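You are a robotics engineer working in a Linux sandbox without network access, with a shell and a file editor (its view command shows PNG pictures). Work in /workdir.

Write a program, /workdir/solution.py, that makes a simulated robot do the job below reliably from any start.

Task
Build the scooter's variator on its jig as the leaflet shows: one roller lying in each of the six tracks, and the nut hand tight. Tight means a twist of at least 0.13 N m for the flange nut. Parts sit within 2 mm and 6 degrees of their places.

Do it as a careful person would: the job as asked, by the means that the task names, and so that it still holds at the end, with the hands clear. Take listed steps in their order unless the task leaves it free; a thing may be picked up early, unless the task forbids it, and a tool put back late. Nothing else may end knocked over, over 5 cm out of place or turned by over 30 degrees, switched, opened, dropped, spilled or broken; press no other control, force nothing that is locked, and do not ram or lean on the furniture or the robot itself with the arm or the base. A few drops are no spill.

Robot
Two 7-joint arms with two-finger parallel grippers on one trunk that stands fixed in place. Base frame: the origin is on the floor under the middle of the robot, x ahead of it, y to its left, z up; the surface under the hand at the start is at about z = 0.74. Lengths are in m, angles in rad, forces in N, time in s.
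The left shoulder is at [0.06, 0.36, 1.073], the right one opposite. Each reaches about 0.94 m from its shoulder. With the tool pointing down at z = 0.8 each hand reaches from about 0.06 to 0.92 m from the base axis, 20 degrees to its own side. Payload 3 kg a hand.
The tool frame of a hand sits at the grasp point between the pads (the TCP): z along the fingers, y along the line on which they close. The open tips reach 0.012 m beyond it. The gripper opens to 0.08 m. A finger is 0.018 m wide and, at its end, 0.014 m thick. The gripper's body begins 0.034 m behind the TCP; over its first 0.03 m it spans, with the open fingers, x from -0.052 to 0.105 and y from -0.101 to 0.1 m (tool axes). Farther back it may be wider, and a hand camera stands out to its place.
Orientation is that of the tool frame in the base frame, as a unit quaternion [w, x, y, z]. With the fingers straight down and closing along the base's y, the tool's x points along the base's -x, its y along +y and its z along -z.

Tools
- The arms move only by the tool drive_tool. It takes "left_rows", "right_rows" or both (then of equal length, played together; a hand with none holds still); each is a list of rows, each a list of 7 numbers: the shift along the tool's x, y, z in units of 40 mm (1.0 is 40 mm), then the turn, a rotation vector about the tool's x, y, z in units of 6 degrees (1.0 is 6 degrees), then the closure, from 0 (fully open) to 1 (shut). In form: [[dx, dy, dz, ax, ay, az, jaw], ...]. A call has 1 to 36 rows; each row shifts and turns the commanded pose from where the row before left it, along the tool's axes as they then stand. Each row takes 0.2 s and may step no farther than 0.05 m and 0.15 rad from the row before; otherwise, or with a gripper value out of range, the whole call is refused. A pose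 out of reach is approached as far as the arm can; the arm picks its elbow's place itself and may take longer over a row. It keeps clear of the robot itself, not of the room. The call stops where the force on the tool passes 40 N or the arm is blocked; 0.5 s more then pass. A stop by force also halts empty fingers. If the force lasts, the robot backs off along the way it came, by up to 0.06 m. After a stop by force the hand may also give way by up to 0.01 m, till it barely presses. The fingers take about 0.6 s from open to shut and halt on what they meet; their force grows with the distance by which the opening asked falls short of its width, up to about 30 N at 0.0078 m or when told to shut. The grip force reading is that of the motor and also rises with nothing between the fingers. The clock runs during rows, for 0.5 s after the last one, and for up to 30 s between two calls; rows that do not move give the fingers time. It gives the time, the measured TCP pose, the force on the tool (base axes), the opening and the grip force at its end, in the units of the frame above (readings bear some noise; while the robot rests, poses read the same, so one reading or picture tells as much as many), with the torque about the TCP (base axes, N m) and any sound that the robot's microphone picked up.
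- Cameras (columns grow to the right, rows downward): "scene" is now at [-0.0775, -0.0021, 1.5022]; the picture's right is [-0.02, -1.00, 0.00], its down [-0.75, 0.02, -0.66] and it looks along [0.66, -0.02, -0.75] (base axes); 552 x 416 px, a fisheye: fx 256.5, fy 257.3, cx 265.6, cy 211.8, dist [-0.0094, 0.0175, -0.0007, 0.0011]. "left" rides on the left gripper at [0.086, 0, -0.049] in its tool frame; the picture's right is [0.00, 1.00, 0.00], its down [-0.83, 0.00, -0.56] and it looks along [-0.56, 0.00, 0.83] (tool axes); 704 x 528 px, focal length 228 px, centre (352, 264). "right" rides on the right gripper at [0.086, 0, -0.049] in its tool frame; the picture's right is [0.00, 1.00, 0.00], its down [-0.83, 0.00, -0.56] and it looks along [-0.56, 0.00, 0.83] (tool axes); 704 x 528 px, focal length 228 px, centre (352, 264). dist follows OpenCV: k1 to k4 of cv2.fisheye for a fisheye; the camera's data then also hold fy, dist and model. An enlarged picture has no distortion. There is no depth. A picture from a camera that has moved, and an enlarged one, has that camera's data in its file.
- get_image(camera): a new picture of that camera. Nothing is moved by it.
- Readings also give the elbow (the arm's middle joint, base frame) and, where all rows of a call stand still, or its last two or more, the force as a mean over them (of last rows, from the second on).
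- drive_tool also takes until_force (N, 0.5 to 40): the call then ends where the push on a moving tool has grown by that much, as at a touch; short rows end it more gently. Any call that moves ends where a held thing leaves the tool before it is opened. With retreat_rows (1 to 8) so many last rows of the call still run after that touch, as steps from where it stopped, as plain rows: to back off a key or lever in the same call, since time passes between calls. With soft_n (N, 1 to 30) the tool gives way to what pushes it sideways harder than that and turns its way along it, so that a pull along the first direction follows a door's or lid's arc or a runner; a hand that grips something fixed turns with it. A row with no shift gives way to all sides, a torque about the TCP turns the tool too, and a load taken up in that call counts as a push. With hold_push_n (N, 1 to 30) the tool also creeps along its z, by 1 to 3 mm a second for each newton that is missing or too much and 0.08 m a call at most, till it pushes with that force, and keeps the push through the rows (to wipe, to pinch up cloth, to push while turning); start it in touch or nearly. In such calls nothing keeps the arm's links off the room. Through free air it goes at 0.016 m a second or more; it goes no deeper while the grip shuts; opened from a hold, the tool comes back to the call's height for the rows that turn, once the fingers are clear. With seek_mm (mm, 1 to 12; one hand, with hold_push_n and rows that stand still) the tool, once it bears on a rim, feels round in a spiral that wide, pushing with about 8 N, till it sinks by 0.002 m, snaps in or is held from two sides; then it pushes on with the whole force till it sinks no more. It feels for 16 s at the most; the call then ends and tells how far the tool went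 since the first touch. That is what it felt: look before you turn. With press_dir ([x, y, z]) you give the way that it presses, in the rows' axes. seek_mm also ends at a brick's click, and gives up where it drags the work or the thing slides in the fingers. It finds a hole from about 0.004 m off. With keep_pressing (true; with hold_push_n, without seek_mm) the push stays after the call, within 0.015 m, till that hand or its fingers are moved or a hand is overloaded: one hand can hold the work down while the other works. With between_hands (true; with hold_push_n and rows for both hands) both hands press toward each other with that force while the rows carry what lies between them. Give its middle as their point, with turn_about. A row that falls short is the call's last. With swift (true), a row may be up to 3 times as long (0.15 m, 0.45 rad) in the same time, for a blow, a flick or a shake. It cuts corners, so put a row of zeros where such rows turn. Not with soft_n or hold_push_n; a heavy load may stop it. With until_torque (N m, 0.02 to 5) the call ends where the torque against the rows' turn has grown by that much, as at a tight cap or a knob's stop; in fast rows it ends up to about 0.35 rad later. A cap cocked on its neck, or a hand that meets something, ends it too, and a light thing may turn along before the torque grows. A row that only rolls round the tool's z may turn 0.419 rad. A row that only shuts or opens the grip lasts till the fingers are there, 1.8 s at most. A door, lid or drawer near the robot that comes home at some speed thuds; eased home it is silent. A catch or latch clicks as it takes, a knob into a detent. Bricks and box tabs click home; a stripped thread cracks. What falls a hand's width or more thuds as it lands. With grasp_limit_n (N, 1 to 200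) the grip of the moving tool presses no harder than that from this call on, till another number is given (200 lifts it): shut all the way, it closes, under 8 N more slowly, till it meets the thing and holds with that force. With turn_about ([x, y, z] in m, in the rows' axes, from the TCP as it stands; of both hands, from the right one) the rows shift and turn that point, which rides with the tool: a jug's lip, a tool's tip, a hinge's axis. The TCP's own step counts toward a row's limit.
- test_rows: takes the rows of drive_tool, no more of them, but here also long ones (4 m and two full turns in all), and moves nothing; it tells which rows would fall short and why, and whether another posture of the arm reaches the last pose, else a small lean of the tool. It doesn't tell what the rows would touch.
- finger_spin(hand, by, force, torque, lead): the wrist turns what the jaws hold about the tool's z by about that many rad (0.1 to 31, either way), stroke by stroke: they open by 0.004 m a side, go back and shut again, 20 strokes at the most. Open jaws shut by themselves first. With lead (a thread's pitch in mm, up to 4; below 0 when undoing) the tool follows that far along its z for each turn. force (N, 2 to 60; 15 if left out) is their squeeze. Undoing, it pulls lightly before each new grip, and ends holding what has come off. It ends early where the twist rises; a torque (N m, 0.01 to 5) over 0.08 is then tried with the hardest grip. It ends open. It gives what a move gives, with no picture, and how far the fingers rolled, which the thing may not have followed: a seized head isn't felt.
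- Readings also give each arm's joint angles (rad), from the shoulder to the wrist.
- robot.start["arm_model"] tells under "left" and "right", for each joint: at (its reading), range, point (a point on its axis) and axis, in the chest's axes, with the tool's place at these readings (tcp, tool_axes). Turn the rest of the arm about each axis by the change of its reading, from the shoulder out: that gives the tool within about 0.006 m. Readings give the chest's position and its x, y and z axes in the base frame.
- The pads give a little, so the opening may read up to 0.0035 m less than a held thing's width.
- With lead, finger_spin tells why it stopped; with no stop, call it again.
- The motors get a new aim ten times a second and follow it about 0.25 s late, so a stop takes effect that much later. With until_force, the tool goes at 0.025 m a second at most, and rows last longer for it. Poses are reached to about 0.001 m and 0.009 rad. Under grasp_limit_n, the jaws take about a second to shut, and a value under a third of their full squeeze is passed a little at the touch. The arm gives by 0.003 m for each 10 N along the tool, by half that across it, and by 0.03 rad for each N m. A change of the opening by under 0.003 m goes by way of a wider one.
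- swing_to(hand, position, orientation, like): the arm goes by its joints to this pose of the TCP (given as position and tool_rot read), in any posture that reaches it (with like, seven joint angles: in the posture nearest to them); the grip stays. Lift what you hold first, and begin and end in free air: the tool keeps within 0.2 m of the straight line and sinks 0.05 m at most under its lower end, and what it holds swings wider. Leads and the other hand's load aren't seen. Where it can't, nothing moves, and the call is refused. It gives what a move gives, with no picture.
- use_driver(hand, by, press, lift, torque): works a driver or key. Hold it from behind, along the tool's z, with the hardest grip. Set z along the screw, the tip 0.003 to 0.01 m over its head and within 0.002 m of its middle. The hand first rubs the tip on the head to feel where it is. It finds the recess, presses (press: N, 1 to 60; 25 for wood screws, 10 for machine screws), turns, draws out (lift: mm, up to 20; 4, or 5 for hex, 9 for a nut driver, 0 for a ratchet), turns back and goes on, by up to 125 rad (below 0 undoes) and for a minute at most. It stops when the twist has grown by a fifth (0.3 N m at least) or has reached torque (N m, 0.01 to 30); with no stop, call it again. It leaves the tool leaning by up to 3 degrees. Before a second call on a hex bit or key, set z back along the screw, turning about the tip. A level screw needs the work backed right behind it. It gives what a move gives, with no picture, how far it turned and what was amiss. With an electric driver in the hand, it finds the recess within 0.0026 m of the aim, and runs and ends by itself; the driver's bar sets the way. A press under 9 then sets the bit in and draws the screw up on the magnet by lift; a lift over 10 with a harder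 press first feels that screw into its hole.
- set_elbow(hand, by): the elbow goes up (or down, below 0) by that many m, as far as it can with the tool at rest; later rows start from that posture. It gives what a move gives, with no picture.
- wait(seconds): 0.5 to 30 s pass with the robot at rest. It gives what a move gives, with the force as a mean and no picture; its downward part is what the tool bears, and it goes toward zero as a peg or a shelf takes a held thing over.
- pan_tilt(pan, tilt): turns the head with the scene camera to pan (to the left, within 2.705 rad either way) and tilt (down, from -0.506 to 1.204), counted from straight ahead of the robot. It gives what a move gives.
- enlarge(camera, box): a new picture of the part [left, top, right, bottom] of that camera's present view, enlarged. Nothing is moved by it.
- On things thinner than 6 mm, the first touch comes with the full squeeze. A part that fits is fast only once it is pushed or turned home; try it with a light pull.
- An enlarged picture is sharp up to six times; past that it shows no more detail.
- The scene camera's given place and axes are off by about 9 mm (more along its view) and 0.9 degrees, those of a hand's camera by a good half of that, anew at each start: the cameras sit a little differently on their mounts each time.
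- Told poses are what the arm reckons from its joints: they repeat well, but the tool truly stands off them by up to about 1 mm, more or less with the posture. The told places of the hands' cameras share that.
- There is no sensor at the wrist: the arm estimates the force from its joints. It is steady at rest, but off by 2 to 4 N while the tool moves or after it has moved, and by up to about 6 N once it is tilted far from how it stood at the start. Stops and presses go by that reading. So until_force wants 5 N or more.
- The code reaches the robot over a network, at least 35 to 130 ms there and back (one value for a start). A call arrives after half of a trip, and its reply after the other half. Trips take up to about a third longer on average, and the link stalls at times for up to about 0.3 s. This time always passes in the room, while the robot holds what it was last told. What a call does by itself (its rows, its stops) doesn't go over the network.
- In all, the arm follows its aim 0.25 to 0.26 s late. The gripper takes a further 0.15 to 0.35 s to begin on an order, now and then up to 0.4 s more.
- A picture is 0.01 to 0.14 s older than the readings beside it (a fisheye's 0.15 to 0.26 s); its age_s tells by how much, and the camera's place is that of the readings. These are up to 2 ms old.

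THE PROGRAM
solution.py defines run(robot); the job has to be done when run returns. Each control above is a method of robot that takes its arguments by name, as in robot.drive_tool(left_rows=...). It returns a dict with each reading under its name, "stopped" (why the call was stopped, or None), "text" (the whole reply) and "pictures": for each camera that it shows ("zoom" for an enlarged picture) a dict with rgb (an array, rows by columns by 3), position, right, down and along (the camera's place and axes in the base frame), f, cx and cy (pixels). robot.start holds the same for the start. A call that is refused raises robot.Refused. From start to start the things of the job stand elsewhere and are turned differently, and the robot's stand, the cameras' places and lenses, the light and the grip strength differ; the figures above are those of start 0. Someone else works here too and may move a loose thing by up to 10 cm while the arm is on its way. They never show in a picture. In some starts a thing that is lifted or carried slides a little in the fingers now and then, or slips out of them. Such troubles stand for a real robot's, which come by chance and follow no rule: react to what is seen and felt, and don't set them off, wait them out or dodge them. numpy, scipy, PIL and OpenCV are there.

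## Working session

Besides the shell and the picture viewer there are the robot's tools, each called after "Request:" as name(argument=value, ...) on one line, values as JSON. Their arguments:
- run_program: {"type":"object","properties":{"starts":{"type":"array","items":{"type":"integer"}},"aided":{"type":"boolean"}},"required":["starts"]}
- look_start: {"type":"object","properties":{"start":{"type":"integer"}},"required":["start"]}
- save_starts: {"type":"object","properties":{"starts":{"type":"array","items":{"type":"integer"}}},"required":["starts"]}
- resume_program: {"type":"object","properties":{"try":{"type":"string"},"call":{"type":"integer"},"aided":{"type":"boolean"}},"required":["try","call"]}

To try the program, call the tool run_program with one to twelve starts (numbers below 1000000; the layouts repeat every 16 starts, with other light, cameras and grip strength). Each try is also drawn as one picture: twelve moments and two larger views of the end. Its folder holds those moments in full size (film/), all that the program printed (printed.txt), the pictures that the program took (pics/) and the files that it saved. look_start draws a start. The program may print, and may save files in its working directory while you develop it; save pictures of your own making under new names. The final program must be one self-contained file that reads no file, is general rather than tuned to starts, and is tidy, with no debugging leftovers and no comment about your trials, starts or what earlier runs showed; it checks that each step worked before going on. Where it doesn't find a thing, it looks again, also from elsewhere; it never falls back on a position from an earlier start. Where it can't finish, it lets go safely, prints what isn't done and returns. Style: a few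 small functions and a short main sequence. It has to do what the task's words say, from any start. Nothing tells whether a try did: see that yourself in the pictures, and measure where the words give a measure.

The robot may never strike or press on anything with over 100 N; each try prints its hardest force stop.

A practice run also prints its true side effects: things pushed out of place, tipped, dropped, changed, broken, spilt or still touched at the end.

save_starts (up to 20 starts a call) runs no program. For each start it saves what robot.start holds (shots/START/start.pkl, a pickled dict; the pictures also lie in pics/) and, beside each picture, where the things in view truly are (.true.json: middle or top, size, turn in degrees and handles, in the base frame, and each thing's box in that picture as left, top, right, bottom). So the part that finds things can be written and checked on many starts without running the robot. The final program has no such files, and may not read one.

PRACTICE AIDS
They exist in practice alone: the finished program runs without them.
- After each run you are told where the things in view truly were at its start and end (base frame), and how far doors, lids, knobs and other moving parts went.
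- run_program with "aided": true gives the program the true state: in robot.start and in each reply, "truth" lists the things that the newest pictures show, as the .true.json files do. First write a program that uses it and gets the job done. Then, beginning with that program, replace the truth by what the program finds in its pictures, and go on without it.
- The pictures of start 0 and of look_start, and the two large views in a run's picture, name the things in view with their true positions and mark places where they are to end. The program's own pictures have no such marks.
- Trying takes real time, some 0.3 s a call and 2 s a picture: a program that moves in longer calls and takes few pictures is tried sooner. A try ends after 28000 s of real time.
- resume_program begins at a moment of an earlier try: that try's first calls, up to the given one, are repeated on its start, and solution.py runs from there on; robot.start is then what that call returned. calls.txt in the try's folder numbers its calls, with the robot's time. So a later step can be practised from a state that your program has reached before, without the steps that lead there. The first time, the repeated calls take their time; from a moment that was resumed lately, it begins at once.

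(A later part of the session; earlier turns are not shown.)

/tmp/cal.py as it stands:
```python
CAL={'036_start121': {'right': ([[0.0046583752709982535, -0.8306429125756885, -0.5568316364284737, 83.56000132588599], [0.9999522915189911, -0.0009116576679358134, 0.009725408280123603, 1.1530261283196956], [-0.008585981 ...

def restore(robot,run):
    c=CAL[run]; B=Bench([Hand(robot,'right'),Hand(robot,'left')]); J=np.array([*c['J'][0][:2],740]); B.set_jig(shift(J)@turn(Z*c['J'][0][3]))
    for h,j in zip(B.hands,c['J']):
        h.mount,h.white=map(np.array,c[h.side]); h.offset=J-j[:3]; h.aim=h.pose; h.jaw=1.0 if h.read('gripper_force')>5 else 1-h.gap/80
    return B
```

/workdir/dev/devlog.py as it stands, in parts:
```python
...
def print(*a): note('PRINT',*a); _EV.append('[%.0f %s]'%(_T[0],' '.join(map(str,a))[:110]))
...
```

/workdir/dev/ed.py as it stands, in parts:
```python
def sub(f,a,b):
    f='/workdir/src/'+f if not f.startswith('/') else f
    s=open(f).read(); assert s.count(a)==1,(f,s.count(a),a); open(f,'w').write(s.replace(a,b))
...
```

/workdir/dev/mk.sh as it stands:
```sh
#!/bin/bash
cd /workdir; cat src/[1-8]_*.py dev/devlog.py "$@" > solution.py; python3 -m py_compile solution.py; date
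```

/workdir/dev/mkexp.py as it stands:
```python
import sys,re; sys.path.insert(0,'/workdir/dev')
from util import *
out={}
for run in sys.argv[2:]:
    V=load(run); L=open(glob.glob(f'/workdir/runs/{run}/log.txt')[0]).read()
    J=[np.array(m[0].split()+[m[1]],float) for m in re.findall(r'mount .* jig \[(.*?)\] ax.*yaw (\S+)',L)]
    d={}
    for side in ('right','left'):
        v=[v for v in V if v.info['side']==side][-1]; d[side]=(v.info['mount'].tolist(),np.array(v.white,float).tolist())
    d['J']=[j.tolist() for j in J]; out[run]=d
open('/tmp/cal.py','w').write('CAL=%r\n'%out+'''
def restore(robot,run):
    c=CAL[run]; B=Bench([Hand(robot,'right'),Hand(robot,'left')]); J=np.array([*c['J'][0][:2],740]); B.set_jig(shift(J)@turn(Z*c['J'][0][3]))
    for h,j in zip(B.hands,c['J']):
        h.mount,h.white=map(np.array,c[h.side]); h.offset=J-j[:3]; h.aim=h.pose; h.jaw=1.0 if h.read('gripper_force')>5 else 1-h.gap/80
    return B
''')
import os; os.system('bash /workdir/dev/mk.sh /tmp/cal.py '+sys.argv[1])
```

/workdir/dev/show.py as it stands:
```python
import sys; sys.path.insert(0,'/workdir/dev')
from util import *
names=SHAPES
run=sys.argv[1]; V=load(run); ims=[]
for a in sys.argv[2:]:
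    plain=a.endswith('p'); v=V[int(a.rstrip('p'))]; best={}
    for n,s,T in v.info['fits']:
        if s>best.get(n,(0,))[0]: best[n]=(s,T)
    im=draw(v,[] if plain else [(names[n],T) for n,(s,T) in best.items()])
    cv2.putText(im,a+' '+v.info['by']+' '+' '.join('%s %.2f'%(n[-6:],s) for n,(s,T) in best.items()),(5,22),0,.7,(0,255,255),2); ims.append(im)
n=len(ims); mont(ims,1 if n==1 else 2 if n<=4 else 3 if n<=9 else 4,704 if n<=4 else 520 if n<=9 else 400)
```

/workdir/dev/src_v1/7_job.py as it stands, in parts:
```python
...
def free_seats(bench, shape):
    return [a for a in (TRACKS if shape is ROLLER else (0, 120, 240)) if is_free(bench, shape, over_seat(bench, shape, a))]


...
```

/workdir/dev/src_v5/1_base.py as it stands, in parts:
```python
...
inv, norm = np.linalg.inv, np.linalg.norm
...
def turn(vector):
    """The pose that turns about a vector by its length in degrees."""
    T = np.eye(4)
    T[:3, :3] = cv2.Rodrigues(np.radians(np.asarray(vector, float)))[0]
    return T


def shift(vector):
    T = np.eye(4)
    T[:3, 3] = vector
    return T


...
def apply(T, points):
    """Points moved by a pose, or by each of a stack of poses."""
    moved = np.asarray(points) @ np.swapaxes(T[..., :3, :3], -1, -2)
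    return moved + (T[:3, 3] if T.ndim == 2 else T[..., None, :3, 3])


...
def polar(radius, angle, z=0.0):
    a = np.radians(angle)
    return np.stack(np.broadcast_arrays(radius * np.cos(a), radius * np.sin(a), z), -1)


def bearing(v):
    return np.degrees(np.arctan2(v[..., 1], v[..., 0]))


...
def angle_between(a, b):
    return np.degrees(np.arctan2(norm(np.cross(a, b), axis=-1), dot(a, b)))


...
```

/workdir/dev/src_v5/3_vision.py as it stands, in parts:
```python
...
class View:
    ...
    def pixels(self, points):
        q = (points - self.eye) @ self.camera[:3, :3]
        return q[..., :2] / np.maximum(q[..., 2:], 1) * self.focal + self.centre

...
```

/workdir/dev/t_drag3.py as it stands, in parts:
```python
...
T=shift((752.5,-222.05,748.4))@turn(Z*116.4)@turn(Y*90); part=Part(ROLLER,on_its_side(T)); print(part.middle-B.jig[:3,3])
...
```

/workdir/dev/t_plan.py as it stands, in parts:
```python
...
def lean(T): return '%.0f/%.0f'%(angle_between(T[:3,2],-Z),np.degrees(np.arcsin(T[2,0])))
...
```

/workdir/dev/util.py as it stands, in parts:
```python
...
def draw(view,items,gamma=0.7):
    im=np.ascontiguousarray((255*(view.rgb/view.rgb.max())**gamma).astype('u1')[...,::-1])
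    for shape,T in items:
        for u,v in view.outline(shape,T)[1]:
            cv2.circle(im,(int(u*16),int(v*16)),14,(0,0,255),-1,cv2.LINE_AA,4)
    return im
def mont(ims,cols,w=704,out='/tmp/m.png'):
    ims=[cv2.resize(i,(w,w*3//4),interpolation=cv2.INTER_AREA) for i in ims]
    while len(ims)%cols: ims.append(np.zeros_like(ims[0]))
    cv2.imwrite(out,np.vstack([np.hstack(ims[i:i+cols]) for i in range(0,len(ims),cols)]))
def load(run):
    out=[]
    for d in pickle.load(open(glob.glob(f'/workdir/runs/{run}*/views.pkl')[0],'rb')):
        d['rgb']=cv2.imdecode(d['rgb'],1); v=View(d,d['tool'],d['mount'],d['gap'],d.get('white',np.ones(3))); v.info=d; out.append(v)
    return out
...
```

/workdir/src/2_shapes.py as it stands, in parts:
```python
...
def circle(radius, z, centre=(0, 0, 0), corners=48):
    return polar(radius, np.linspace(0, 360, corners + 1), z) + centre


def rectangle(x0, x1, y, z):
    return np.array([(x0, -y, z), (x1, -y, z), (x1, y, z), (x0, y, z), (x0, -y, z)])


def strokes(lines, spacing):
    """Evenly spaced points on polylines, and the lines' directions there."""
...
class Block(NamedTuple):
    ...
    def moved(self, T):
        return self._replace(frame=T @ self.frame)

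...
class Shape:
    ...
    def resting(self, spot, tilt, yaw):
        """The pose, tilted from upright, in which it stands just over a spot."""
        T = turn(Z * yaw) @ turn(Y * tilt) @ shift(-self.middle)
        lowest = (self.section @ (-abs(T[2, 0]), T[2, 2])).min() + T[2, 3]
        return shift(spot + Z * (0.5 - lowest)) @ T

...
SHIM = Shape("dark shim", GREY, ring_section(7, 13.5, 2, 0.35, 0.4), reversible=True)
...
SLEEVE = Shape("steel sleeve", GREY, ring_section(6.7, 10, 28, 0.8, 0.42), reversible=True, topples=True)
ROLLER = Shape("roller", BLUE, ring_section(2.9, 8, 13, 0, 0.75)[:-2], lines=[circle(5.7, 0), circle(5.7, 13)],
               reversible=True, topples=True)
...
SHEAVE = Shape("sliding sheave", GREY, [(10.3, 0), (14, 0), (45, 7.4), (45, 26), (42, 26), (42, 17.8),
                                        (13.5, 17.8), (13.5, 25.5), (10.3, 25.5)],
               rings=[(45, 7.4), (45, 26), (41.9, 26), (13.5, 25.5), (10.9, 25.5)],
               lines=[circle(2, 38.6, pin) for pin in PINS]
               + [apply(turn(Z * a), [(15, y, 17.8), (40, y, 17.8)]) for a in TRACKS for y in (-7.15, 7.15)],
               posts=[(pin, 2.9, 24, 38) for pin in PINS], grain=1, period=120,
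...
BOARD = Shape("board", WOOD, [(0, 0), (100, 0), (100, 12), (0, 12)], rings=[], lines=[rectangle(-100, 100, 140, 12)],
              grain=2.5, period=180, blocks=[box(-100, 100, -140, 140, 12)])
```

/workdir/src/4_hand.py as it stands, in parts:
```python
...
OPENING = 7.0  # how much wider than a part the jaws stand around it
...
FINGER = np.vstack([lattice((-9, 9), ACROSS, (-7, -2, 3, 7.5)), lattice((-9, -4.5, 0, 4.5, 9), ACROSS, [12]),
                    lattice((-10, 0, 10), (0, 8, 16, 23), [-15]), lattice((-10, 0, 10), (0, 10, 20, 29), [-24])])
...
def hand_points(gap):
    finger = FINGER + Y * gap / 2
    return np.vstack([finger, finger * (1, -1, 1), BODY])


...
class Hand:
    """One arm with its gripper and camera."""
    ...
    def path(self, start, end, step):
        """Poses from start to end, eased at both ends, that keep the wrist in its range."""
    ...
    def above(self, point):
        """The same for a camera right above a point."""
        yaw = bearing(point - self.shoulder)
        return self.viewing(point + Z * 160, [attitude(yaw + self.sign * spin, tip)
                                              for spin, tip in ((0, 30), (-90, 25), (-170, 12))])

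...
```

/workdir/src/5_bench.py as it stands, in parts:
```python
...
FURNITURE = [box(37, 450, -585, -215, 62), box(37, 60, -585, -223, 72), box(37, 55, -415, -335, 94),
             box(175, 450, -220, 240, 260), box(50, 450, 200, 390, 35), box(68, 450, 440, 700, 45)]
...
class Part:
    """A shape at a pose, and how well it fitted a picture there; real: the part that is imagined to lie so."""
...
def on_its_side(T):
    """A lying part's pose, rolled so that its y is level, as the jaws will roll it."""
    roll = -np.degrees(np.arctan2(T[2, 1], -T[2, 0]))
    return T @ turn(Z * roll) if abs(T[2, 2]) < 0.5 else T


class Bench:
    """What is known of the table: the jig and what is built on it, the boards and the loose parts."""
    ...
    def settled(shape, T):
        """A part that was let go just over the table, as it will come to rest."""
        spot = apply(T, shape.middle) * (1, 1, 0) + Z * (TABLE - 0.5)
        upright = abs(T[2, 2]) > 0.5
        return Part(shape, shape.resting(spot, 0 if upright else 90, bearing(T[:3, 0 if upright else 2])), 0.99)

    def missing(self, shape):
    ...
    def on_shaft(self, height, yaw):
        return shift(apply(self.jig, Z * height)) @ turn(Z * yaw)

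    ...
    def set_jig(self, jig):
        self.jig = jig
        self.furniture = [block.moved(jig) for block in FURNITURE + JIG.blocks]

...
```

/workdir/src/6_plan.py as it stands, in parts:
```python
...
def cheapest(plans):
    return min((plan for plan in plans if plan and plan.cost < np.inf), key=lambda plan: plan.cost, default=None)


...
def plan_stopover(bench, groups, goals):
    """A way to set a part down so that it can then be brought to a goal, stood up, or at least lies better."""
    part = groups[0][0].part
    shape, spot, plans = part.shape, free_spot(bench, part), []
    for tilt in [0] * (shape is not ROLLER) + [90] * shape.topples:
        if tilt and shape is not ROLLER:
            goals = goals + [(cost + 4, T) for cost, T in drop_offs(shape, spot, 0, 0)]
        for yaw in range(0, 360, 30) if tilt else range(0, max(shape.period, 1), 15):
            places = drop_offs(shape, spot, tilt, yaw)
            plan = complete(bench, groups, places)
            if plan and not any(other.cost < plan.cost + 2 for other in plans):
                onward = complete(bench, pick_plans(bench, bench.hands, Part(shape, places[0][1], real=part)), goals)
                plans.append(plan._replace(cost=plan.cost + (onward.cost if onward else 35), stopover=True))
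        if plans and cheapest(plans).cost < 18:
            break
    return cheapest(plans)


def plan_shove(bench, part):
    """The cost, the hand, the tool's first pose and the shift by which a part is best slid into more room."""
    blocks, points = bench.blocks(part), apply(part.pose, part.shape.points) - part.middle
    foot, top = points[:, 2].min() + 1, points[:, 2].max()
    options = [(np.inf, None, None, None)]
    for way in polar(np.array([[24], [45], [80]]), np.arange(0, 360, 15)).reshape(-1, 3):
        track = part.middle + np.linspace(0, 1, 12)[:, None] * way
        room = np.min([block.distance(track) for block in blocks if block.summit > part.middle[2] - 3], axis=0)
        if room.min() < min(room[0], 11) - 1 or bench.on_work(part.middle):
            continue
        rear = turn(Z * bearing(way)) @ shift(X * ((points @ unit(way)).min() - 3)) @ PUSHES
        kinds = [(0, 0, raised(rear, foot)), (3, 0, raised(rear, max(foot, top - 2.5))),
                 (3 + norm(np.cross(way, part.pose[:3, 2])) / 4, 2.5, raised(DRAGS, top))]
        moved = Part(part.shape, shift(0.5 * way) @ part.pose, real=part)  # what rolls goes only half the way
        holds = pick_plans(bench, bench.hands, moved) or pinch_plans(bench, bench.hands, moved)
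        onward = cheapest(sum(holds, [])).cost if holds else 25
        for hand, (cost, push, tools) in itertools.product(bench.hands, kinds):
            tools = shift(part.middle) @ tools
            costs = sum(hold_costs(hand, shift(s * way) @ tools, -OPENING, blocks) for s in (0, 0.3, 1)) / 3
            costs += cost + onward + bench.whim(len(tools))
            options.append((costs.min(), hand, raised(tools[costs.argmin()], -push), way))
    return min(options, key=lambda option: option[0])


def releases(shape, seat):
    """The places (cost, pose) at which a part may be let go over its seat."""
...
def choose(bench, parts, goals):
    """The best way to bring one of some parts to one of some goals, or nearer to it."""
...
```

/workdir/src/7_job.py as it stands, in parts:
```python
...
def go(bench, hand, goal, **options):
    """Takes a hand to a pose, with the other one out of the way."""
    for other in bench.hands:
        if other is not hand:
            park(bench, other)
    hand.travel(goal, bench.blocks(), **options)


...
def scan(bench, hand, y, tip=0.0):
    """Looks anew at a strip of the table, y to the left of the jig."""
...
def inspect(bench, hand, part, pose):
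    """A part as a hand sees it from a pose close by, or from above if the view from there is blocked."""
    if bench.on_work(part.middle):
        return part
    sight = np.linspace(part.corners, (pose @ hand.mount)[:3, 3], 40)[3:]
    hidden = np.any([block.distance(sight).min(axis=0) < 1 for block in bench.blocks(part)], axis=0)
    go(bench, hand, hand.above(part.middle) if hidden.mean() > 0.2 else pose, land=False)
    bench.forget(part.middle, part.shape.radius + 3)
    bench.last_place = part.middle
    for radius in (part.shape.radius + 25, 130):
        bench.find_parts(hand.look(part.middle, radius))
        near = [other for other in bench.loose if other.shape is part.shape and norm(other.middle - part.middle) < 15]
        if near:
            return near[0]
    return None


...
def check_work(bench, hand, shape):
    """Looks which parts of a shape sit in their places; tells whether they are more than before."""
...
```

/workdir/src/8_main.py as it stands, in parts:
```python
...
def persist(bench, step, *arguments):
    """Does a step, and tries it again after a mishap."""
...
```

```bash
cd /workdir && python3 - <<'E'
import sys; sys.path.insert(0,'dev')
from ed import *
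sub('6_plan.py',"""    for tilt in [0] * (shape is not ROLLER) + [90] * shape.topples:
        if tilt and shape is not ROLLER:
""","""    for tilt in (0, 90, 180)[int(shape is ROLLER):len(shape.rests)]:
        if tilt == 90 and shape is not ROLLER:
""")
sub('6_plan.py',"for yaw in range(0, 360, 30) if tilt else range(0, max(shape.period, 1), 15):","for yaw in range(0, 360, 30) if tilt == 90 else range(0, max(shape.period, 1), 15):")
sub('6_plan.py',"        if plans and cheapest(plans).cost < 18:","        if plans and (tilt or cheapest(plans).cost < 18):")
sub('5_bench.py',"""        upright = abs(T[2, 2]) > 0.5
        return Part(shape, shape.resting(spot, 0 if upright else 90, bearing(T[:3, 0 if upright else 2])), 0.99)
""","""        tilt = 90 * round(angle_between(T[:3, 2], Z) / 90)
        return Part(shape, shape.resting(spot, tilt, bearing(T[:3, 2 if tilt == 90 else 0])), 0.99)
""")
E
export OMP_NUM_THREADS=1; python3 dev/t_drag3.py; grep -E "SHOVE|inspect |PRINT|CHOOSE" runs/036_start117/log.txt | tail -22 | cut -c1-200; ls runs/036_start117/film | head -20
```

```text
import 0.8347065448760986 {'dark shim': 66, 'bright washer': 76, 'steel sleeve': 170, 'sliding sheave': 44, 'ramp plate': 328, 'guide bush': 637, 'flange nut': 400, 'pin': 55, 'roller': 180}
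[  34.92 -206.39    8.4 ]
0 room 8.8 8.7 foot best clearance -5.1 45/45 yaw 90 block 17 [-9.  -3.5  7.5] strain 0.22
0 room 8.8 8.7 top best clearance -1.0 45/45 yaw 90 block 17 [-9.  -3.5 12. ] strain 0.21
0 room 8.8 8.7 drag best clearance -2.0 45/45 yaw 150 block 1 [ 9. 14. 12.] strain 0.82
15 room 8.8 8.8 foot best clearance -5.1 45/45 yaw 105 block 17 [-9.  -3.5  7.5] strain 0.34
15 room 8.8 8.8 top best clearance -0.3 45/45 yaw 105 block 17 [-9.  -3.5 12. ] strain 0.34
15 room 8.8 8.8 drag best clearance 0.2 45/45 yaw 165 block 1 [ 9. 14. 12.] strain 1.13
30 room 8.8 8.8 foot best clearance -5.1 45/45 yaw 120 block 17 [-9.  -3.5  7.5] strain 0.50
30 room 8.8 8.8 top best clearance -0.4 45/45 yaw 120 block 17 [-9.  -3.5 12. ] strain 0.49
30 room 8.8 8.8 drag best clearance 0.6 45/45 yaw 165 block 1 [ 9. 14. 12.] strain 1.13
45 room 8.8 8.8 foot best clearance -5.1 45/45 yaw 135 block 17 [-9.  -3.5  7.5] strain 0.69
45 room 8.8 8.8 top best clearance -1.5 45/45 yaw 135 block 17 [-9.  -3.5 12. ] strain 0.68
45 room 8.8 8.8 drag best clearance 0.6 45/45 yaw 165 block 1 [ 9. 14. 12.] strain 1.13
60 room 8.8 8.8 foot best clearance -5.1 45/45 yaw 150 block 17 [-9.   0.   7.5] strain 0.92
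60 room 8.8 8.8 top best clearance -2.2 45/45 yaw 150 block 1 [  9. -14.  12.] strain 0.91
60 room 8.8 8.8 drag best clearance 3.7 45/45 yaw 180 block 1 [ 9. 14. -2.] strain 1.59
75 room 8.8 8.8 foot best clearance -5.1 45/45 yaw 165 block 17 [-9.  14.   7.5] strain 1.22
75 room 8.8 8.8 top best clearance -4.5 45/45 yaw 165 block 1 [  9. -14.  12.] strain 1.21
75 room 8.8 8.8 drag best clearance 3.7 45/45 yaw 180 block 1 [ 9. 14. -2.] strain 1.59
90 room 8.8 8.8 foot best clearance -8.1 45/45 yaw 180 block 1 [ 9. 14. 12.] strain 1.65
90 room 8.8 8.8 top best clearance -7.9 10/10 yaw -0 block 2 [ -14. -100.  -31.] strain 0.00
90 room 8.8 8.8 drag best clearance 3.7 45/45 yaw 180 block 1 [ 9. 14. -2.] strain 1.59
 686.0 c381  CHOOSE cpu 0.21 None
 686.0 c381  SHOVE 6.87 inf None None
 686.0 c381  PRINT Setback: there is no way to take hold of the roller.
 706.7 c388  CHOOSE cpu 0.22 None
 711.3 c390    look 124 right inspect [ 748.67 -216.17  748.02] 33.00
 711.3 c390  inspect roller 0.74 [ 752.56 -221.93  748.29] ax[-0.44  0.9   0.  ] yaw 116.4 moved [1.   0.06 0.3 ]
 711.3 c390  CHOOSE cpu 0.24 None
 711.3 c390  SHOVE 6.62 inf None None
 711.3 c390  PRINT Setback: there is no way to take hold of the roller.
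 732.0 c397  CHOOSE cpu 0.25 None
 736.1 c399    look 128 right inspect [ 748.73 -216.19  748.01] 33.00
 736.1 c399  inspect roller 0.71 [ 752.39 -222.11  748.5 ] ax[-0.45  0.9  -0.  ] yaw -63.6 moved [ 0.76 -0.1   0.48]
 736.1 c399  CHOOSE cpu 0.25 None
 736.1 c399  SHOVE 6.75 inf None None
 736.1 c399  PRINT Setback: there is no way to take hold of the roller.
 757.0 c406  CHOOSE cpu 0.25 None
 761.3 c408    look 132 right inspect [ 749.06 -216.11  748.01] 33.00
 761.3 c408  inspect roller 0.73 [ 752.63 -222.02  748.36] ax[-0.44  0.9   0.  ] yaw 116.4 moved [ 0.67 -0.09  0.36]
 761.3 c408  CHOOSE cpu 0.21 None
 761.3 c408  SHOVE 6.23 inf None None
 761.3 c408  PRINT Setback: there is no way to take hold of the roller.
 761.3 c408  PRINT Not done: the nut is not tight; parts not built in: roller (1), ramp plate (1), guide bush (3), bright washer (1), flange nut (1).
00_0s.png
01_27s.png
02_71s.png
03_96s.png
04_128s.png
05_165s.png
06_241s.png
07_299s.png
08_378s.png
09_484s.png
10_669s.png
11_775s.png
```

```bash
cd /workdir && python3 dev/show.py 036_start117 124p 125p 126p 127p
```

```text
(no output)
```

View /tmp/m.png

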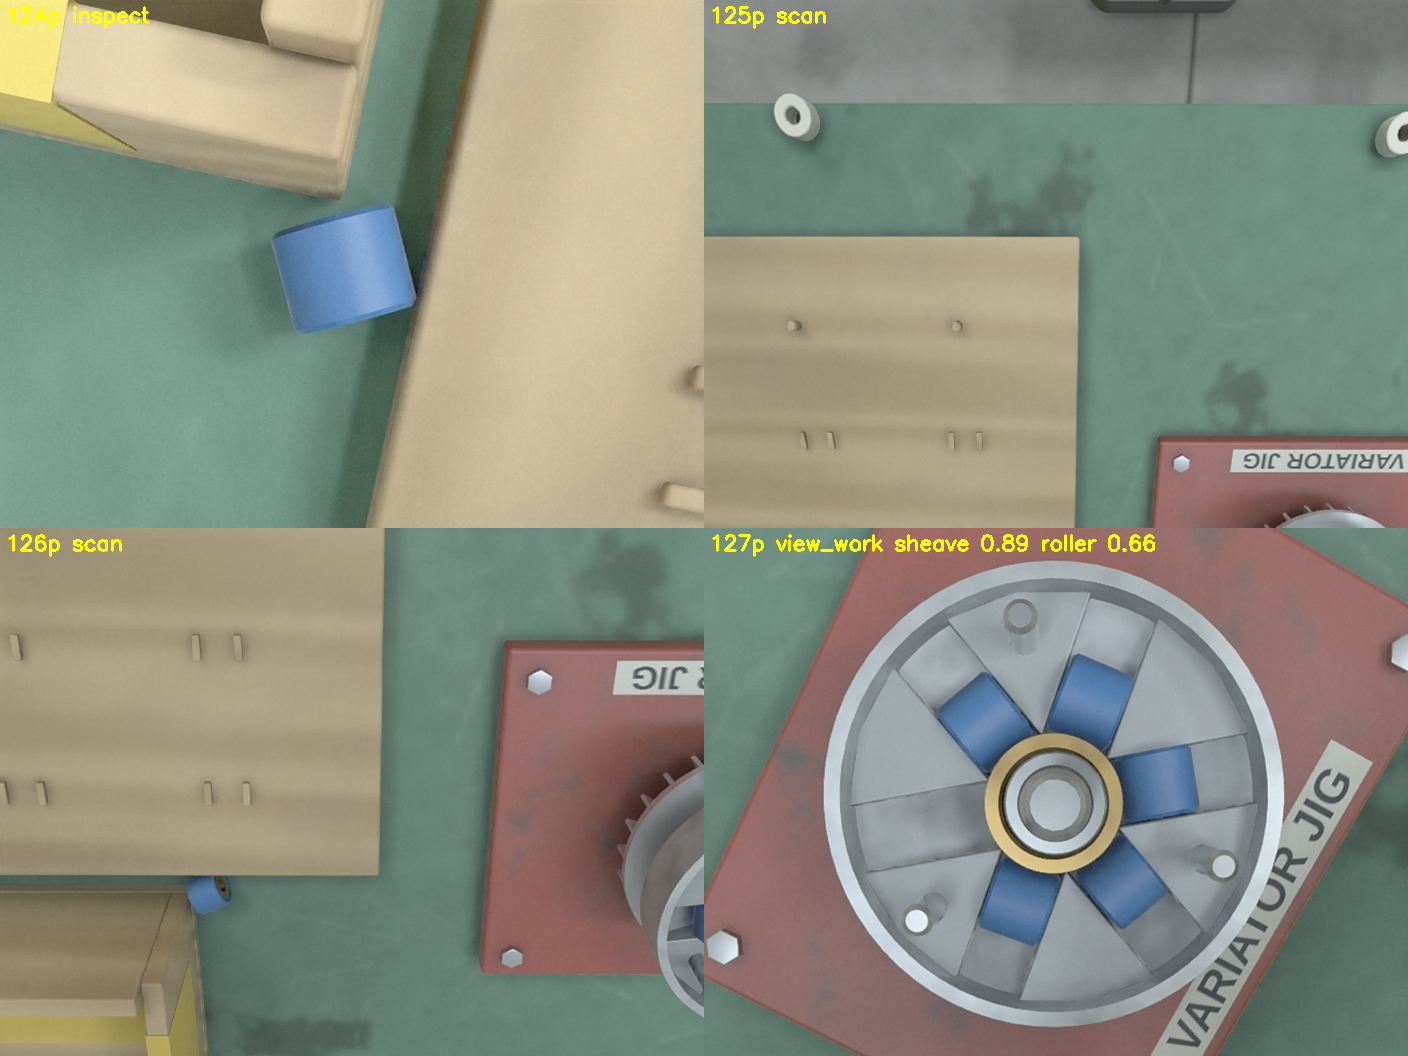

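```bash
cd /workdir && python3 - <<'E'
import sys; sys.path.insert(0,'dev')
from ed import *
sub('6_plan.py',"""    foot, top = points[:, 2].min() + 1, points[:, 2].max()
""","""    foot, top = points[:, 2].min() + 1, points[:, 2].max()
    slim = [block._replace(radius=block.radius - 1.5) for block in blocks]  # the fingers may graze them
""")
sub('6_plan.py',"-OPENING, blocks) for s in (0, 0.3, 1))","-OPENING, slim) for s in (0, 0.3, 1))")
sub('7_job.py','''    """A part as a hand sees it from a pose close by, or from above if the view from there is blocked."""''','''    """A part as a hand sees it from a pose close by, or from above if the view from there is poor."""''')
sub('7_job.py',"""    sight = np.linspace(part.corners, (pose @ hand.mount)[:3, 3], 40)[3:]
""","""    eye = (pose @ hand.mount)[:3, 3]
    sight = np.linspace(part.corners, eye, 40)[3:]
""")
sub('7_job.py',"""    go(bench, hand, hand.above(part.middle) if hidden.mean() > 0.2 else pose, land=False)
""","""    poor = hidden.mean() > 0.2 or angle_between(eye - part.middle, Z) > 52
    go(bench, hand, hand.above(part.middle) if poor else pose, land=False)
""")
E
cat > dev/t_drag4.py <<'E'
import sys; sys.path.insert(0,'/workdir/dev')
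from t_plan import *
B=Bench([Hand(R,'right'),Hand(R,'left')]); B.set_jig(shift((714.69,-9.84,740))@turn(Z*-0.1))
B.boards={-1:Part(BOARD,shift((638.69,-284.64,739.58))@turn(Z*-.3))}; B.built=[Part(SHEAVE,B.on_shaft(49.2,68))]
goals=[g for seat in B.free_seats(ROLLER) for g in releases(ROLLER,seat)]
for d in (0,4,8,12,16,20,30,40):
    T=shift((752.5,-222.05,748.4)+polar(d,26.4))@turn(Z*116.4)@turn(Y*90); part=Part(ROLLER,on_its_side(T)); B.sightings=[part]
    t=time.time(); p=choose(B,[part],goals)
    if p: print(d,'plan',p.cost,lean(p.start@p.grip.tool),apply(inv(p.grip.tool),ROLLER.middle))
    else:
        c,h,tool,way=plan_shove(B,part); print(d,'shove',c,way,h and lean(tool),h and hand_points(-OPENING)[0:0].size,h and apply(tool,FINGER)[:,2].min(),time.time()-t)
E
export OMP_NUM_THREADS=1; python3 dev/t_drag4.py; grep -E "CHECK roller|CHOOSE" runs/036_start117/log.txt | cut -c1-100 | sed -n 10,18p
```

```text
import 0.9248125553131104 {'dark shim': 66, 'bright washer': 76, 'steel sleeve': 170, 'sliding sheave': 44, 'ramp plate': 328, 'guide bush': 637, 'flange nut': 400, 'pin': 55, 'roller': 180}
0 shove 9.161763023131853 [69.28 40.    0.  ] 45/45 0 753.9 5.012674570083618
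4 plan 23.97747985539189 21/15 [-0. -0. 14.]
8 plan 22.747133425032924 21/15 [-0.  0. 14.]
12 plan 22.72743477542644 21/15 [-0.  0. 14.]
16 plan 22.771884431417206 21/15 [-0. -0. 14.]
20 plan 12.18590789100331 15/15 [2.  0.  7.5]
30 plan 9.14717221620564 15/15 [0.41 0.   8.15]
40 plan 8.630742624391482 15/15 [-2.09  0.    8.15]
 268.1 c149  CHOOSE cpu 0.68 ('right', np.float64(8.7), array([ 548.07, -372.13,  759.98]), False)
 352.4 c207  CHECK roller False missing 3 [([-1.9, 21.5, 67.3], 1.0), ([-19.5, 9.4, 67.7], 1.0), ([1
 352.4 c207  CHOOSE cpu 0.94 ('right', np.float64(8.1), array([574.72,   5.41, 748.  ]), False)
 407.2 c243  CHECK roller True missing 2 [([-3.0, 20.7, 67.0], 1.0), ([-19.5, 7.3, 67.4], 1.0), ([2.
 407.2 c243  CHOOSE cpu 6.44 ('right', np.float64(16.8), array([ 708.75, -421.77,  759.96]), True)
 436.1 c254  CHOOSE cpu 0.28 ('left', np.float64(9.7), array([574.72,   5.41, 748.  ]), False)
 527.1 c314  CHECK roller False missing 2 [([-3.2, 20.7, 67.4], 1.0), ([-19.4, 6.8, 67.6], 1.0), ([3
 527.1 c314  CHOOSE cpu 0.65 ('left', np.float64(10.8), array([576.73, -11.12, 747.97]), False)
 572.0 c342  CHECK roller True missing 1 [([-3.4, 20.7, 67.3], 1.0), ([-19.6, 7.1, 67.7], 1.0), ([-1
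```

```bash
cd /workdir && grep -E "fit refit" runs/036_start117/log.txt | awk '$2=="c342"' | cut -c1-150; cat > dev/x9.py <<'E'
def body(robot):
    B=restore(robot,'036_start117'); h=B.hands[0]
    B.built=[Part(SHIM,B.on_shaft(47,0)),Part(SLEEVE,B.on_shaft(49,0)),Part(SHEAVE,B.on_shaft(49.2,68))]
    check_work(B,h,ROLLER)
    scan(B,h,-225); scan(B,h,-75); scan(B,h,-375)
    persist(B,build_in,ROLLER)
E
python3 dev/mkexp.py dev/x9.py 036_start117
```

```text
 572.0 c342    fit refit 103 sliding sheave 0.89 [714.97 -10.1  789.45] ax[-0. -0.  1.] yaw 68.0
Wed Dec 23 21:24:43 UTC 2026
```

Request:
resume_program(try="036_start117", call=342)

```text
start 117: the program ran to its end; ended at 974 s after 155 calls; force stops 4, the hardest at 54 N; side effects: none; picture: runs/039_start117/film.png
truly, at the start (base frame, m): dark shim middle [0.576, 0.369, 0.763], turned -95.0 degrees; steel sleeve middle [0.664, 0.109, 0.754], turned -98.0 degrees; sliding sheave middle [0.566, 0.456, 0.759], turned 163.0 degrees; ramp plate middle [0.658, 0.196, 0.77], turned -95.0 degrees; bright washer middle [0.565, 0.239, 0.763], turned -95.0 degrees; roller weight middle [0.618, -0.02, 0.748], turned -26.0 degrees; roller weight middle [0.548, -0.372, 0.76], turned -48.0 degrees; roller weight middle [0.648, -0.349, 0.76], turned 177.0 degrees; roller weight middle [0.75, -0.216, 0.748], turned -153.0 degrees; roller weight middle [0.507, -0.226, 0.748], turned 7.0 degrees; roller weight middle [0.71, -0.422, 0.76], turned 6.0 degrees; guide bush middle [0.493, -0.269, 0.747], turned 57.0 degrees; guide bush middle [0.499, -0.005, 0.747], turned -47.0 degrees; guide bush middle [0.507, -0.378, 0.747], turned -116.0 degrees; flange nut middle [0.705, 0.414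, 0.75], turned 176.0 degrees; roller board middle [0.64, -0.285, 0.749], turned -90.0 degrees
truly, at the end (base frame, m): dark shim middle [0.715, -0.01, 0.788], turned 133.0 degrees; steel sleeve middle [0.715, -0.01, 0.803], turned -81.0 degrees; sliding sheave middle [0.715, -0.01, 0.808], turned 158.0 degrees; ramp plate middle [0.658, 0.196, 0.77], turned -95.0 degrees; bright washer middle [0.565, 0.239, 0.763], turned -95.0 degrees; roller weight middle [0.712, 0.011, 0.807], turned 98.0 degrees; roller weight middle [0.718, -0.031, 0.807], turned -84.0 degrees; roller weight middle [0.695, -0.002, 0.807], turned -22.0 degrees; roller weight middle [0.732, 0.003, 0.807], turned -141.0 degrees; roller weight middle [0.735, -0.018, 0.807], turned -23.0 degrees; roller weight middle [0.699, -0.023, 0.807], turned -141.0 degrees; guide bush middle [0.493, -0.269, 0.747], turned 57.0 degrees; guide bush middle [0.499, -0.005, 0.747], turned -47.0 degrees; guide bush middle [0.507, -0.378, 0.747], turned -116.0 degrees; flange nut middle [0.705, 0.414, 0.75], turned 176.0 degrees; variator jig middle [0.715, -0.01, 0.792], turned -90.0 degrees
sim 974 real 486 cpu 75 shove stage-roller [648 Setback: the right hand was stopped: stopped in row 2 (right hand): the force on the tool passed its limit at ] stage-roller [682 Setback: the right hand was stopped: stopped in row 2 (right hand): the force on the tool passed its limit at ] stage-roller [716 Setback: the right hand was stopped: stopped in row 2 (right hand): the force on the tool passed its limit at ] stage-roller [750 Setback: something is in the way of the fingers at the roller.] stage-roller [780 Setback: the right hand was stopped: stopped in row 2 (right hand): the force on the tool passed its limit at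 ] stage-roller [821 Setback: the roller has slipped out of the fingers.] stage-roller [885 Setback: the roller has slipped out of the fingers.] stage-roller
```

```bash
cd /workdir && grep -vE "fit |look " runs/039_start117/log.txt | sed 's/np.float64//; s/array//' | cut -c1-235 | sed -n 8,46p; grep -E "PICK|inspect roller" runs/039_start117/log.txt | cut -c1-210
```

```text
 597.8 c12       r travel<scan<body 12 [ 580.5 -389.9  967.3] err [-0.18 -0.24 -0.31] 0.2 gap 79.9 F [0.1 0.6 0.1] Mz -0.03 st 0.00 q -10 1 46 -4 7 3 m-3  
 597.8 c14   scan -375 cpu 0.46 [('bush', 0.63, 507, -377, 748)]
 597.8 c14   bring cpu 0.60
 597.8 c14   CHOOSE cpu 0.24 None
 604.4 c15       r travel<inspect<shove 21 [ 742.3 -156.8  837.6] err [-0.1   0.17  0.28] 0.2 gap 60.1 F [-1.3 -1.3 -0.3] Mz 0.10 st 0.05 q -1 -28 59 -63 22 48 m-63  
 604.4 c16   inspect roller 0.72 [ 752.45 -222.11  748.41] ax[-0.45  0.9   0.  ] yaw 116.4 moved [0.77 0.11 0.44]
 604.4 c16   CHOOSE cpu 0.23 None
 604.4 c16   SHOVE 5.15 9.23 [69.28 40.    0.  ] lean 45 tip 45
 613.6 c17       r travel<shove<fetch 11 [ 725.6 -225.   798.7] err [ 0.53 -0.49 -0.09] 0.3 gap 0.0 F [-1.5 -0.5 -1.1] Mz 0.08 st 0.47 q -12 -56 45 -55 29 46 m-51  
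 615.7 c18       r feel<shove<fetch 8 [ 725.  -224.4  769. ] err [-0.07  0.11  0.21] 0.3 gap 0.0 F [ 0.1 -1.4  0.1] Mz 0.09 st 0.49 q -12 -56 43 -53 29 50 m-49  
 621.7 c19       r shove<fetch<build_in 27 [ 794.7 -183.9  768.6] err [ 0.34  0.61 -0.19] 0.3 gap 0.0 F [ 0.3 -0.1 -0.6] Mz 0.08 st 0.39 q -9 -49 52 -63 27 63 m-60  
 623.3 c20       r move<shove<fetch 5 [ 792.4 -185.   809.2] err [0.64 1.01 0.41] 0.3 gap 0.0 F [-0.2 -1.5 -1.6] Mz 0.00 st 0.38 q -9 -49 53 -65 27 57 m-62  
 630.9 c21       r travel<scan<find 35 [ 622.3 -180.8  980.2] err [ 0.31  0.31 -0.16] 0.3 gap 79.8 F [-0.4  0.6  0.2] Mz 0.01 st 0.00 q -7 5 65 14 23 18 m15  
 630.9 c23   scan -166.45 cpu 0.24 [('roller', 0.6, 780, -199, 748)]
 630.9 c23   CHOOSE cpu 4.86 ('right', (17.7), ([ 780.34, -198.96,  747.97]), True)
 641.8 c24       r travel<inspect<fetch 21 [ 773.3 -139.6  992.7] err [ 0.2   0.02 -0.14] 0.2 gap 22.5 F [-2.  -1.7  1. ] Mz 0.02 st 0.39 q -1 -25 77 -72 24 45 m-72  
 641.8 c25   inspect roller 0.64 [ 784.68 -204.91  748.1 ] ax[-0.47  0.88 -0.01] yaw -61.7 moved [ 1.26 -0.22  0.06]
 641.8 c25   PICK roller right cost 2.54 w 16 lean 16 tip 16 -> lean 15 tip 15 goal [569.09   2.15 748.5 ] ax[0.87 0.5  0.  ] yaw 30.0 held [-2.09  0.    8.15] gz 8.5
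 646.8 c26       r travel<pick<pick 20 [ 782.7 -198.4  811.3] err [ 1.19  0.63 19.84] 1.3 gap 24.2 F [-11.6  -4.   31.6] Mz -0.13 st 0.00 q 2 -24 49 -87 14 53 m-88  
 647.7 c27       r travel<pick<pick 3 [ 783.8 -197.8  811.5] err [ 2.29  1.23 20.04] 1.5 gap 27.9 F [-3.2  1.2  2.9] Mz 0.02 st 0.00 q 2 -24 50 -87 14 53 m-88 STOP stopped in row 2 (right hand): the force on the tool passed its limit a
 647.7 c27   PRINT Setback: the right hand was stopped: stopped in row 2 (right hand): the force on the tool passed its limit at 54 N (the readings are from after the stop); the commanded pose is now the measured one.
 649.1 c28       r set_gap<let_go<clear_hands 1 [ 783.  -198.3  811.6] err [-0.8 -0.5  0.1] 0.2 gap 34.6 F [ 1.3 -0.9  1.3] Mz -0.08 st 0.00 q 2 -24 50 -87 14 53 m-88  
 650.5 c29       r let_go<clear_hands<recover 4 [ 783.3 -198.5  855.8] err [-0.5 -0.7 -0.7] 0.5 gap 34.6 F [ 1.1 -1.1 -0.1] Mz -0.04 st 0.00 q 3 -23 52 -88 14 48 m-89  
 657.0 c30       r retire<clear_hands<recover 30 [ 518.2 -483.2 1095.8] err [-1.8  -3.2  -4.22] 0.6 gap 34.6 F [-1.   1.7 -0.6] Mz -0.16 st 0.00 q -11 -2 63 -13 -4 -14 m-16  
 661.7 c32       r travel<scan<recover 12 [ 622.5 -202.6  978.5] err [ 0.55  0.02 -1.86] 0.4 gap 79.8 F [0.4 1.9 0. ] Mz 0.06 st 0.00 q 15 -2 64 17 1 17 m14  
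 661.7 c34   scan -187.96 cpu 0.41 [('bush', 0.76, 492, -269, 748), ('roller', 0.58, 781, -199, 748)]
 668.0 c35       r travel<view_work<check_work 24 [692.7  44.4 899.6] err [ 0.89 -0.99 -1.74] 0.3 gap 44.8 F [ 0.  -1.3 -2.1] Mz 0.10 st 0.31 q 21 -43 74 -63 26 54 m-69  
 668.0 c36   CHECK roller False missing 1 [([-3.4, 20.7, 67.3], 1.0), ([-19.7, 7.0, 67.6], 1.0), ([-16.1, -13.9, 67.8], 1.0), ([2.6, -21.5, 67.7], 1.0), ([20.3, -7.7, 67.8], 1.0)] strays []
 668.0 c36   bring cpu 0.65
 668.0 c36   CHOOSE cpu 4.26 ('right', (15.5), ([ 780.51, -198.76,  748.  ]), True)
 676.1 c37       r travel<inspect<fetch 9 [ 773.6 -140.3  992.3] err [ 0.35 -0.88 -0.54] 0.4 gap 22.8 F [ 0.7 -0.5 -1.2] Mz 0.01 st 0.41 q 19 -39 81 -67 12 47 m-72  
 676.1 c38   inspect roller 0.63 [ 784.64 -204.76  748.08] ax[-0.47  0.88 -0.01] yaw -61.7 moved [ 1.05 -0.28  0.03]
 676.1 c38   PICK roller right cost 2.87 w 16 lean 15 tip 15 -> lean 15 tip 15 goal [569.03 -27.85 748.5 ] ax[0.87 0.5  0.  ] yaw 30.0 held [-2.09  0.    8.15] gz 8.5
 681.1 c39       r travel<pick<pick 20 [ 783.6 -199.1  811.7] err [ 2.12 -0.21 20.25] 1.5 gap 24.6 F [-9.5 -5.  34.3] Mz -0.05 st 0.00 q 18 -40 54 -81 2 55 m-88  
 682.0 c40       r travel<pick<pick 3 [ 785.2 -198.6  811.9] err [ 3.72  0.29 20.45] 1.7 gap 28.3 F [-0.7  1.   4.9] Mz 0.06 st 0.00 q 18 -39 54 -81 3 55 m-89 STOP stopped in row 2 (right hand): the force on the tool passed its limit a
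 682.0 c40   PRINT Setback: the right hand was stopped: stopped in row 2 (right hand): the force on the tool passed its limit at 54 N (the readings are from after the stop); the commanded pose is now the measured one.
 683.6 c41       r set_gap<let_go<clear_hands 1 [ 785.  -198.6  812.1] err [-0.2  0.   0.2] 0.2 gap 35.3 F [-0.6  0.5  1.6] Mz 0.14 st 0.00 q 18 -39 54 -81 2 55 m-89  
 685.0 c42       r let_go<clear_hands<recover 4 [ 784.9 -199.3  855.5] err [-0.3 -0.7 -1.4] 0.3 gap 35.3 F [-1.4  1.3  1. ] Mz 0.21 st 0.00 q 19 -38 57 -82 2 50 m-90  
 691.6 c43       r retire<clear_hands<recover 30 [ 520.  -483.5 1096.5] err [ 0.   -3.5  -3.52] 0.5 gap 35.3 F [-0.9  0.8 -3. ] Mz -0.13 st 0.00 q 7 2 64 -17 -23 -13 m-15  
 604.4 c16   inspect roller 0.72 [ 752.45 -222.11  748.41] ax[-0.45  0.9   0.  ] yaw 116.4 moved [0.77 0.11 0.44]
 641.8 c25   inspect roller 0.64 [ 784.68 -204.91  748.1 ] ax[-0.47  0.88 -0.01] yaw -61.7 moved [ 1.26 -0.22  0.06]
 641.8 c25   PICK roller right cost 2.54 w 16 lean 16 tip 16 -> lean 15 tip 15 goal [569.09   2.15 748.5 ] ax[0.87 0.5  0.  ] yaw 30.0 held [-2.09  0.    8.15] gz 8.5
 676.1 c38   inspect roller 0.63 [ 784.64 -204.76  748.08] ax[-0.47  0.88 -0.01] yaw -61.7 moved [ 1.05 -0.28  0.03]
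 676.1 c38   PICK roller right cost 2.87 w 16 lean 15 tip 15 -> lean 15 tip 15 goal [569.03 -27.85 748.5 ] ax[0.87 0.5  0.  ] yaw 30.0 held [-2.09  0.    8.15] gz 8.5
 710.2 c51   inspect roller 0.60 [ 784.43 -204.75  748.08] ax[-0.47  0.88 -0.01] yaw -61.7 moved [ 1.04 -0.4   0.07]
 710.2 c51   PICK roller right cost 3.33 w 16 lean 15 tip 15 -> lean 15 tip 15 goal [569.03 -27.85 748.5 ] ax[ 0.87  0.5  -0.  ] yaw -150.0 held [0.41 0.   8.15] gz 8.5
 744.3 c64   inspect roller 0.61 [ 784.74 -204.92  748.07] ax[-0.48  0.88 -0.01] yaw -61.6 moved [ 1.   -0.76  0.04]
 744.3 c64   PICK roller right cost 3.91 w 16 lean 15 tip 15 -> lean 15 tip 15 goal [569.09   2.15 748.5 ] ax[ 0.87  0.5  -0.  ] yaw -150.0 held [0.41 0.   8.15] gz 8.5
 774.3 c75   inspect roller 0.64 [ 784.7  -204.58  748.03] ax[-0.47  0.88 -0.  ] yaw -61.7 moved [ 0.98  0.16 -0.  ]
 774.3 c75   PICK roller right cost 3.60 w 16 lean 15 tip 15 -> lean 15 tip 15 goal [577.99  14.78 748.5 ] ax[-0.5   0.87 -0.  ] yaw -60.0 held [-2.   0.   7.5] gz 8.5
 809.1 c88   inspect roller 0.69 [ 784.35 -204.86  748.1 ] ax[-0.47  0.88 -0.01] yaw -61.6 moved [ 0.52 -0.6   0.02]
 809.1 c88   PICK roller right cost 4.22 w 16 lean 16 tip 16 -> lean 15 tip 15 goal [571.41 -30.22 748.5 ] ax[ 0.5   0.87 -0.  ] yaw -120.0 held [0.41 0.   8.15] gz 8.5
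 841.5 c100  inspect roller 0.72 [ 731.13 -137.01  747.93] ax[1.   0.06 0.01] yaw 3.5 moved [0.75 0.06 0.05]
 841.5 c100  PICK roller right cost 2.16 w 13 lean 1 tip -0 -> lean 0 tip -0 goal [578.02  29.78 748.5 ] ax[-0.5   0.87  0.  ] yaw -150.0 held [12.2  0.  13.6] gz 8.5
 873.6 c113  inspect roller 0.62 [577.18  29.52 748.34] ax[-0.5   0.87 -0.01] yaw -60.1 moved [-0.83 -0.25  0.31]
 873.6 c113  PICK roller left cost 15.58 w 13 lean 0 tip -0 -> lean 22 tip -22 goal [728.41   8.99 813.07] ax[ 0.62 -0.79  0.  ] yaw 38.0 held [12.2  0.  13.6] gz 73.1
 921.6 c131  inspect roller 0.86 [ 575.21 -109.78  740.3 ] ax[ 0. -0.  1.] yaw 0.4 moved [-0.18 -0.2   0.33]
 921.6 c131  PICK roller left cost 11.54 w 16 lean 30 tip -30 -> lean 42 tip 42 goal [577.73 -34.24 747.88] ax[-0.48 -0.82  0.31] yaw -120.0 held [ 2.07  0.   11.09] gz 9.9
 950.7 c142  inspect roller 0.61 [571.79 -48.84 748.41] ax[ 0.5   0.87 -0.  ] yaw -119.8 moved [ 0.38 -3.6   0.4 ]
 950.7 c142  PICK roller left cost 12.89 w 13 lean 0 tip -0 -> lean 22 tip 22 goal [736.48  -1.22 813.08] ax[-0.62  0.79 -0.  ] yaw -141.9 held [-12.2   0.   13.6] gz 73.1
```

```bash
cd /workdir && grep -E "look " runs/039_start117/log.txt | sed -n 9,16p | cut -c1-100; python3 - <<'E'
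import sys; sys.path.insert(0,'/workdir/dev')
from util import *
V=load('039_start117'); J=shift((714.69,-9.84,740))@turn(Z*-0.1)
ims=[]
for i in (3,9,13,14):
    v=V[i]; im=draw(v,[])
    for b in FURNITURE[:4]:
        b=b.moved(J); hx,hy=b.half
        for z in (0,b.top):
            P=apply(b.frame,strokes([rectangle(-hx,hx,hy,z)],3)[0])
            for u,w in v.pixels(P):
                if 0<u<704 and 0<w<528: cv2.circle(im,(int(u),int(w)),1,(0,0,255) if z else (255,0,0),-1)
    ims.append(im)
mont(ims,2)
E
ls runs/039_start117/film
```

```text
 604.4 c16     look 8 right inspect [ 748.79 -216.4   747.98] 33.00
 630.9 c22     look 9 right scan [ 574.4  -176.05  740.  ] 125
 630.9 c23     look 10 right scan [ 724.4  -176.31  740.  ] 125
 641.8 c25     look 11 right inspect [ 780.34 -198.96  747.97] 33.00
 661.7 c33     look 12 right scan [ 574.36 -197.56  740.  ] 125
 661.7 c34     look 13 right scan [ 724.36 -197.82  740.  ] 125
 668.0 c36     look 14 right view_work [714.69  -9.84 812.  ] 52
 676.1 c38     look 15 right inspect [ 780.51 -198.76  748.  ] 33.00
00_0s.png
01_39s.png
02_71s.png
03_113s.png
04_165s.png
05_212s.png
06_299s.png
07_378s.png
08_540s.png
09_753s.png
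10_842s.png
11_974s.png
```

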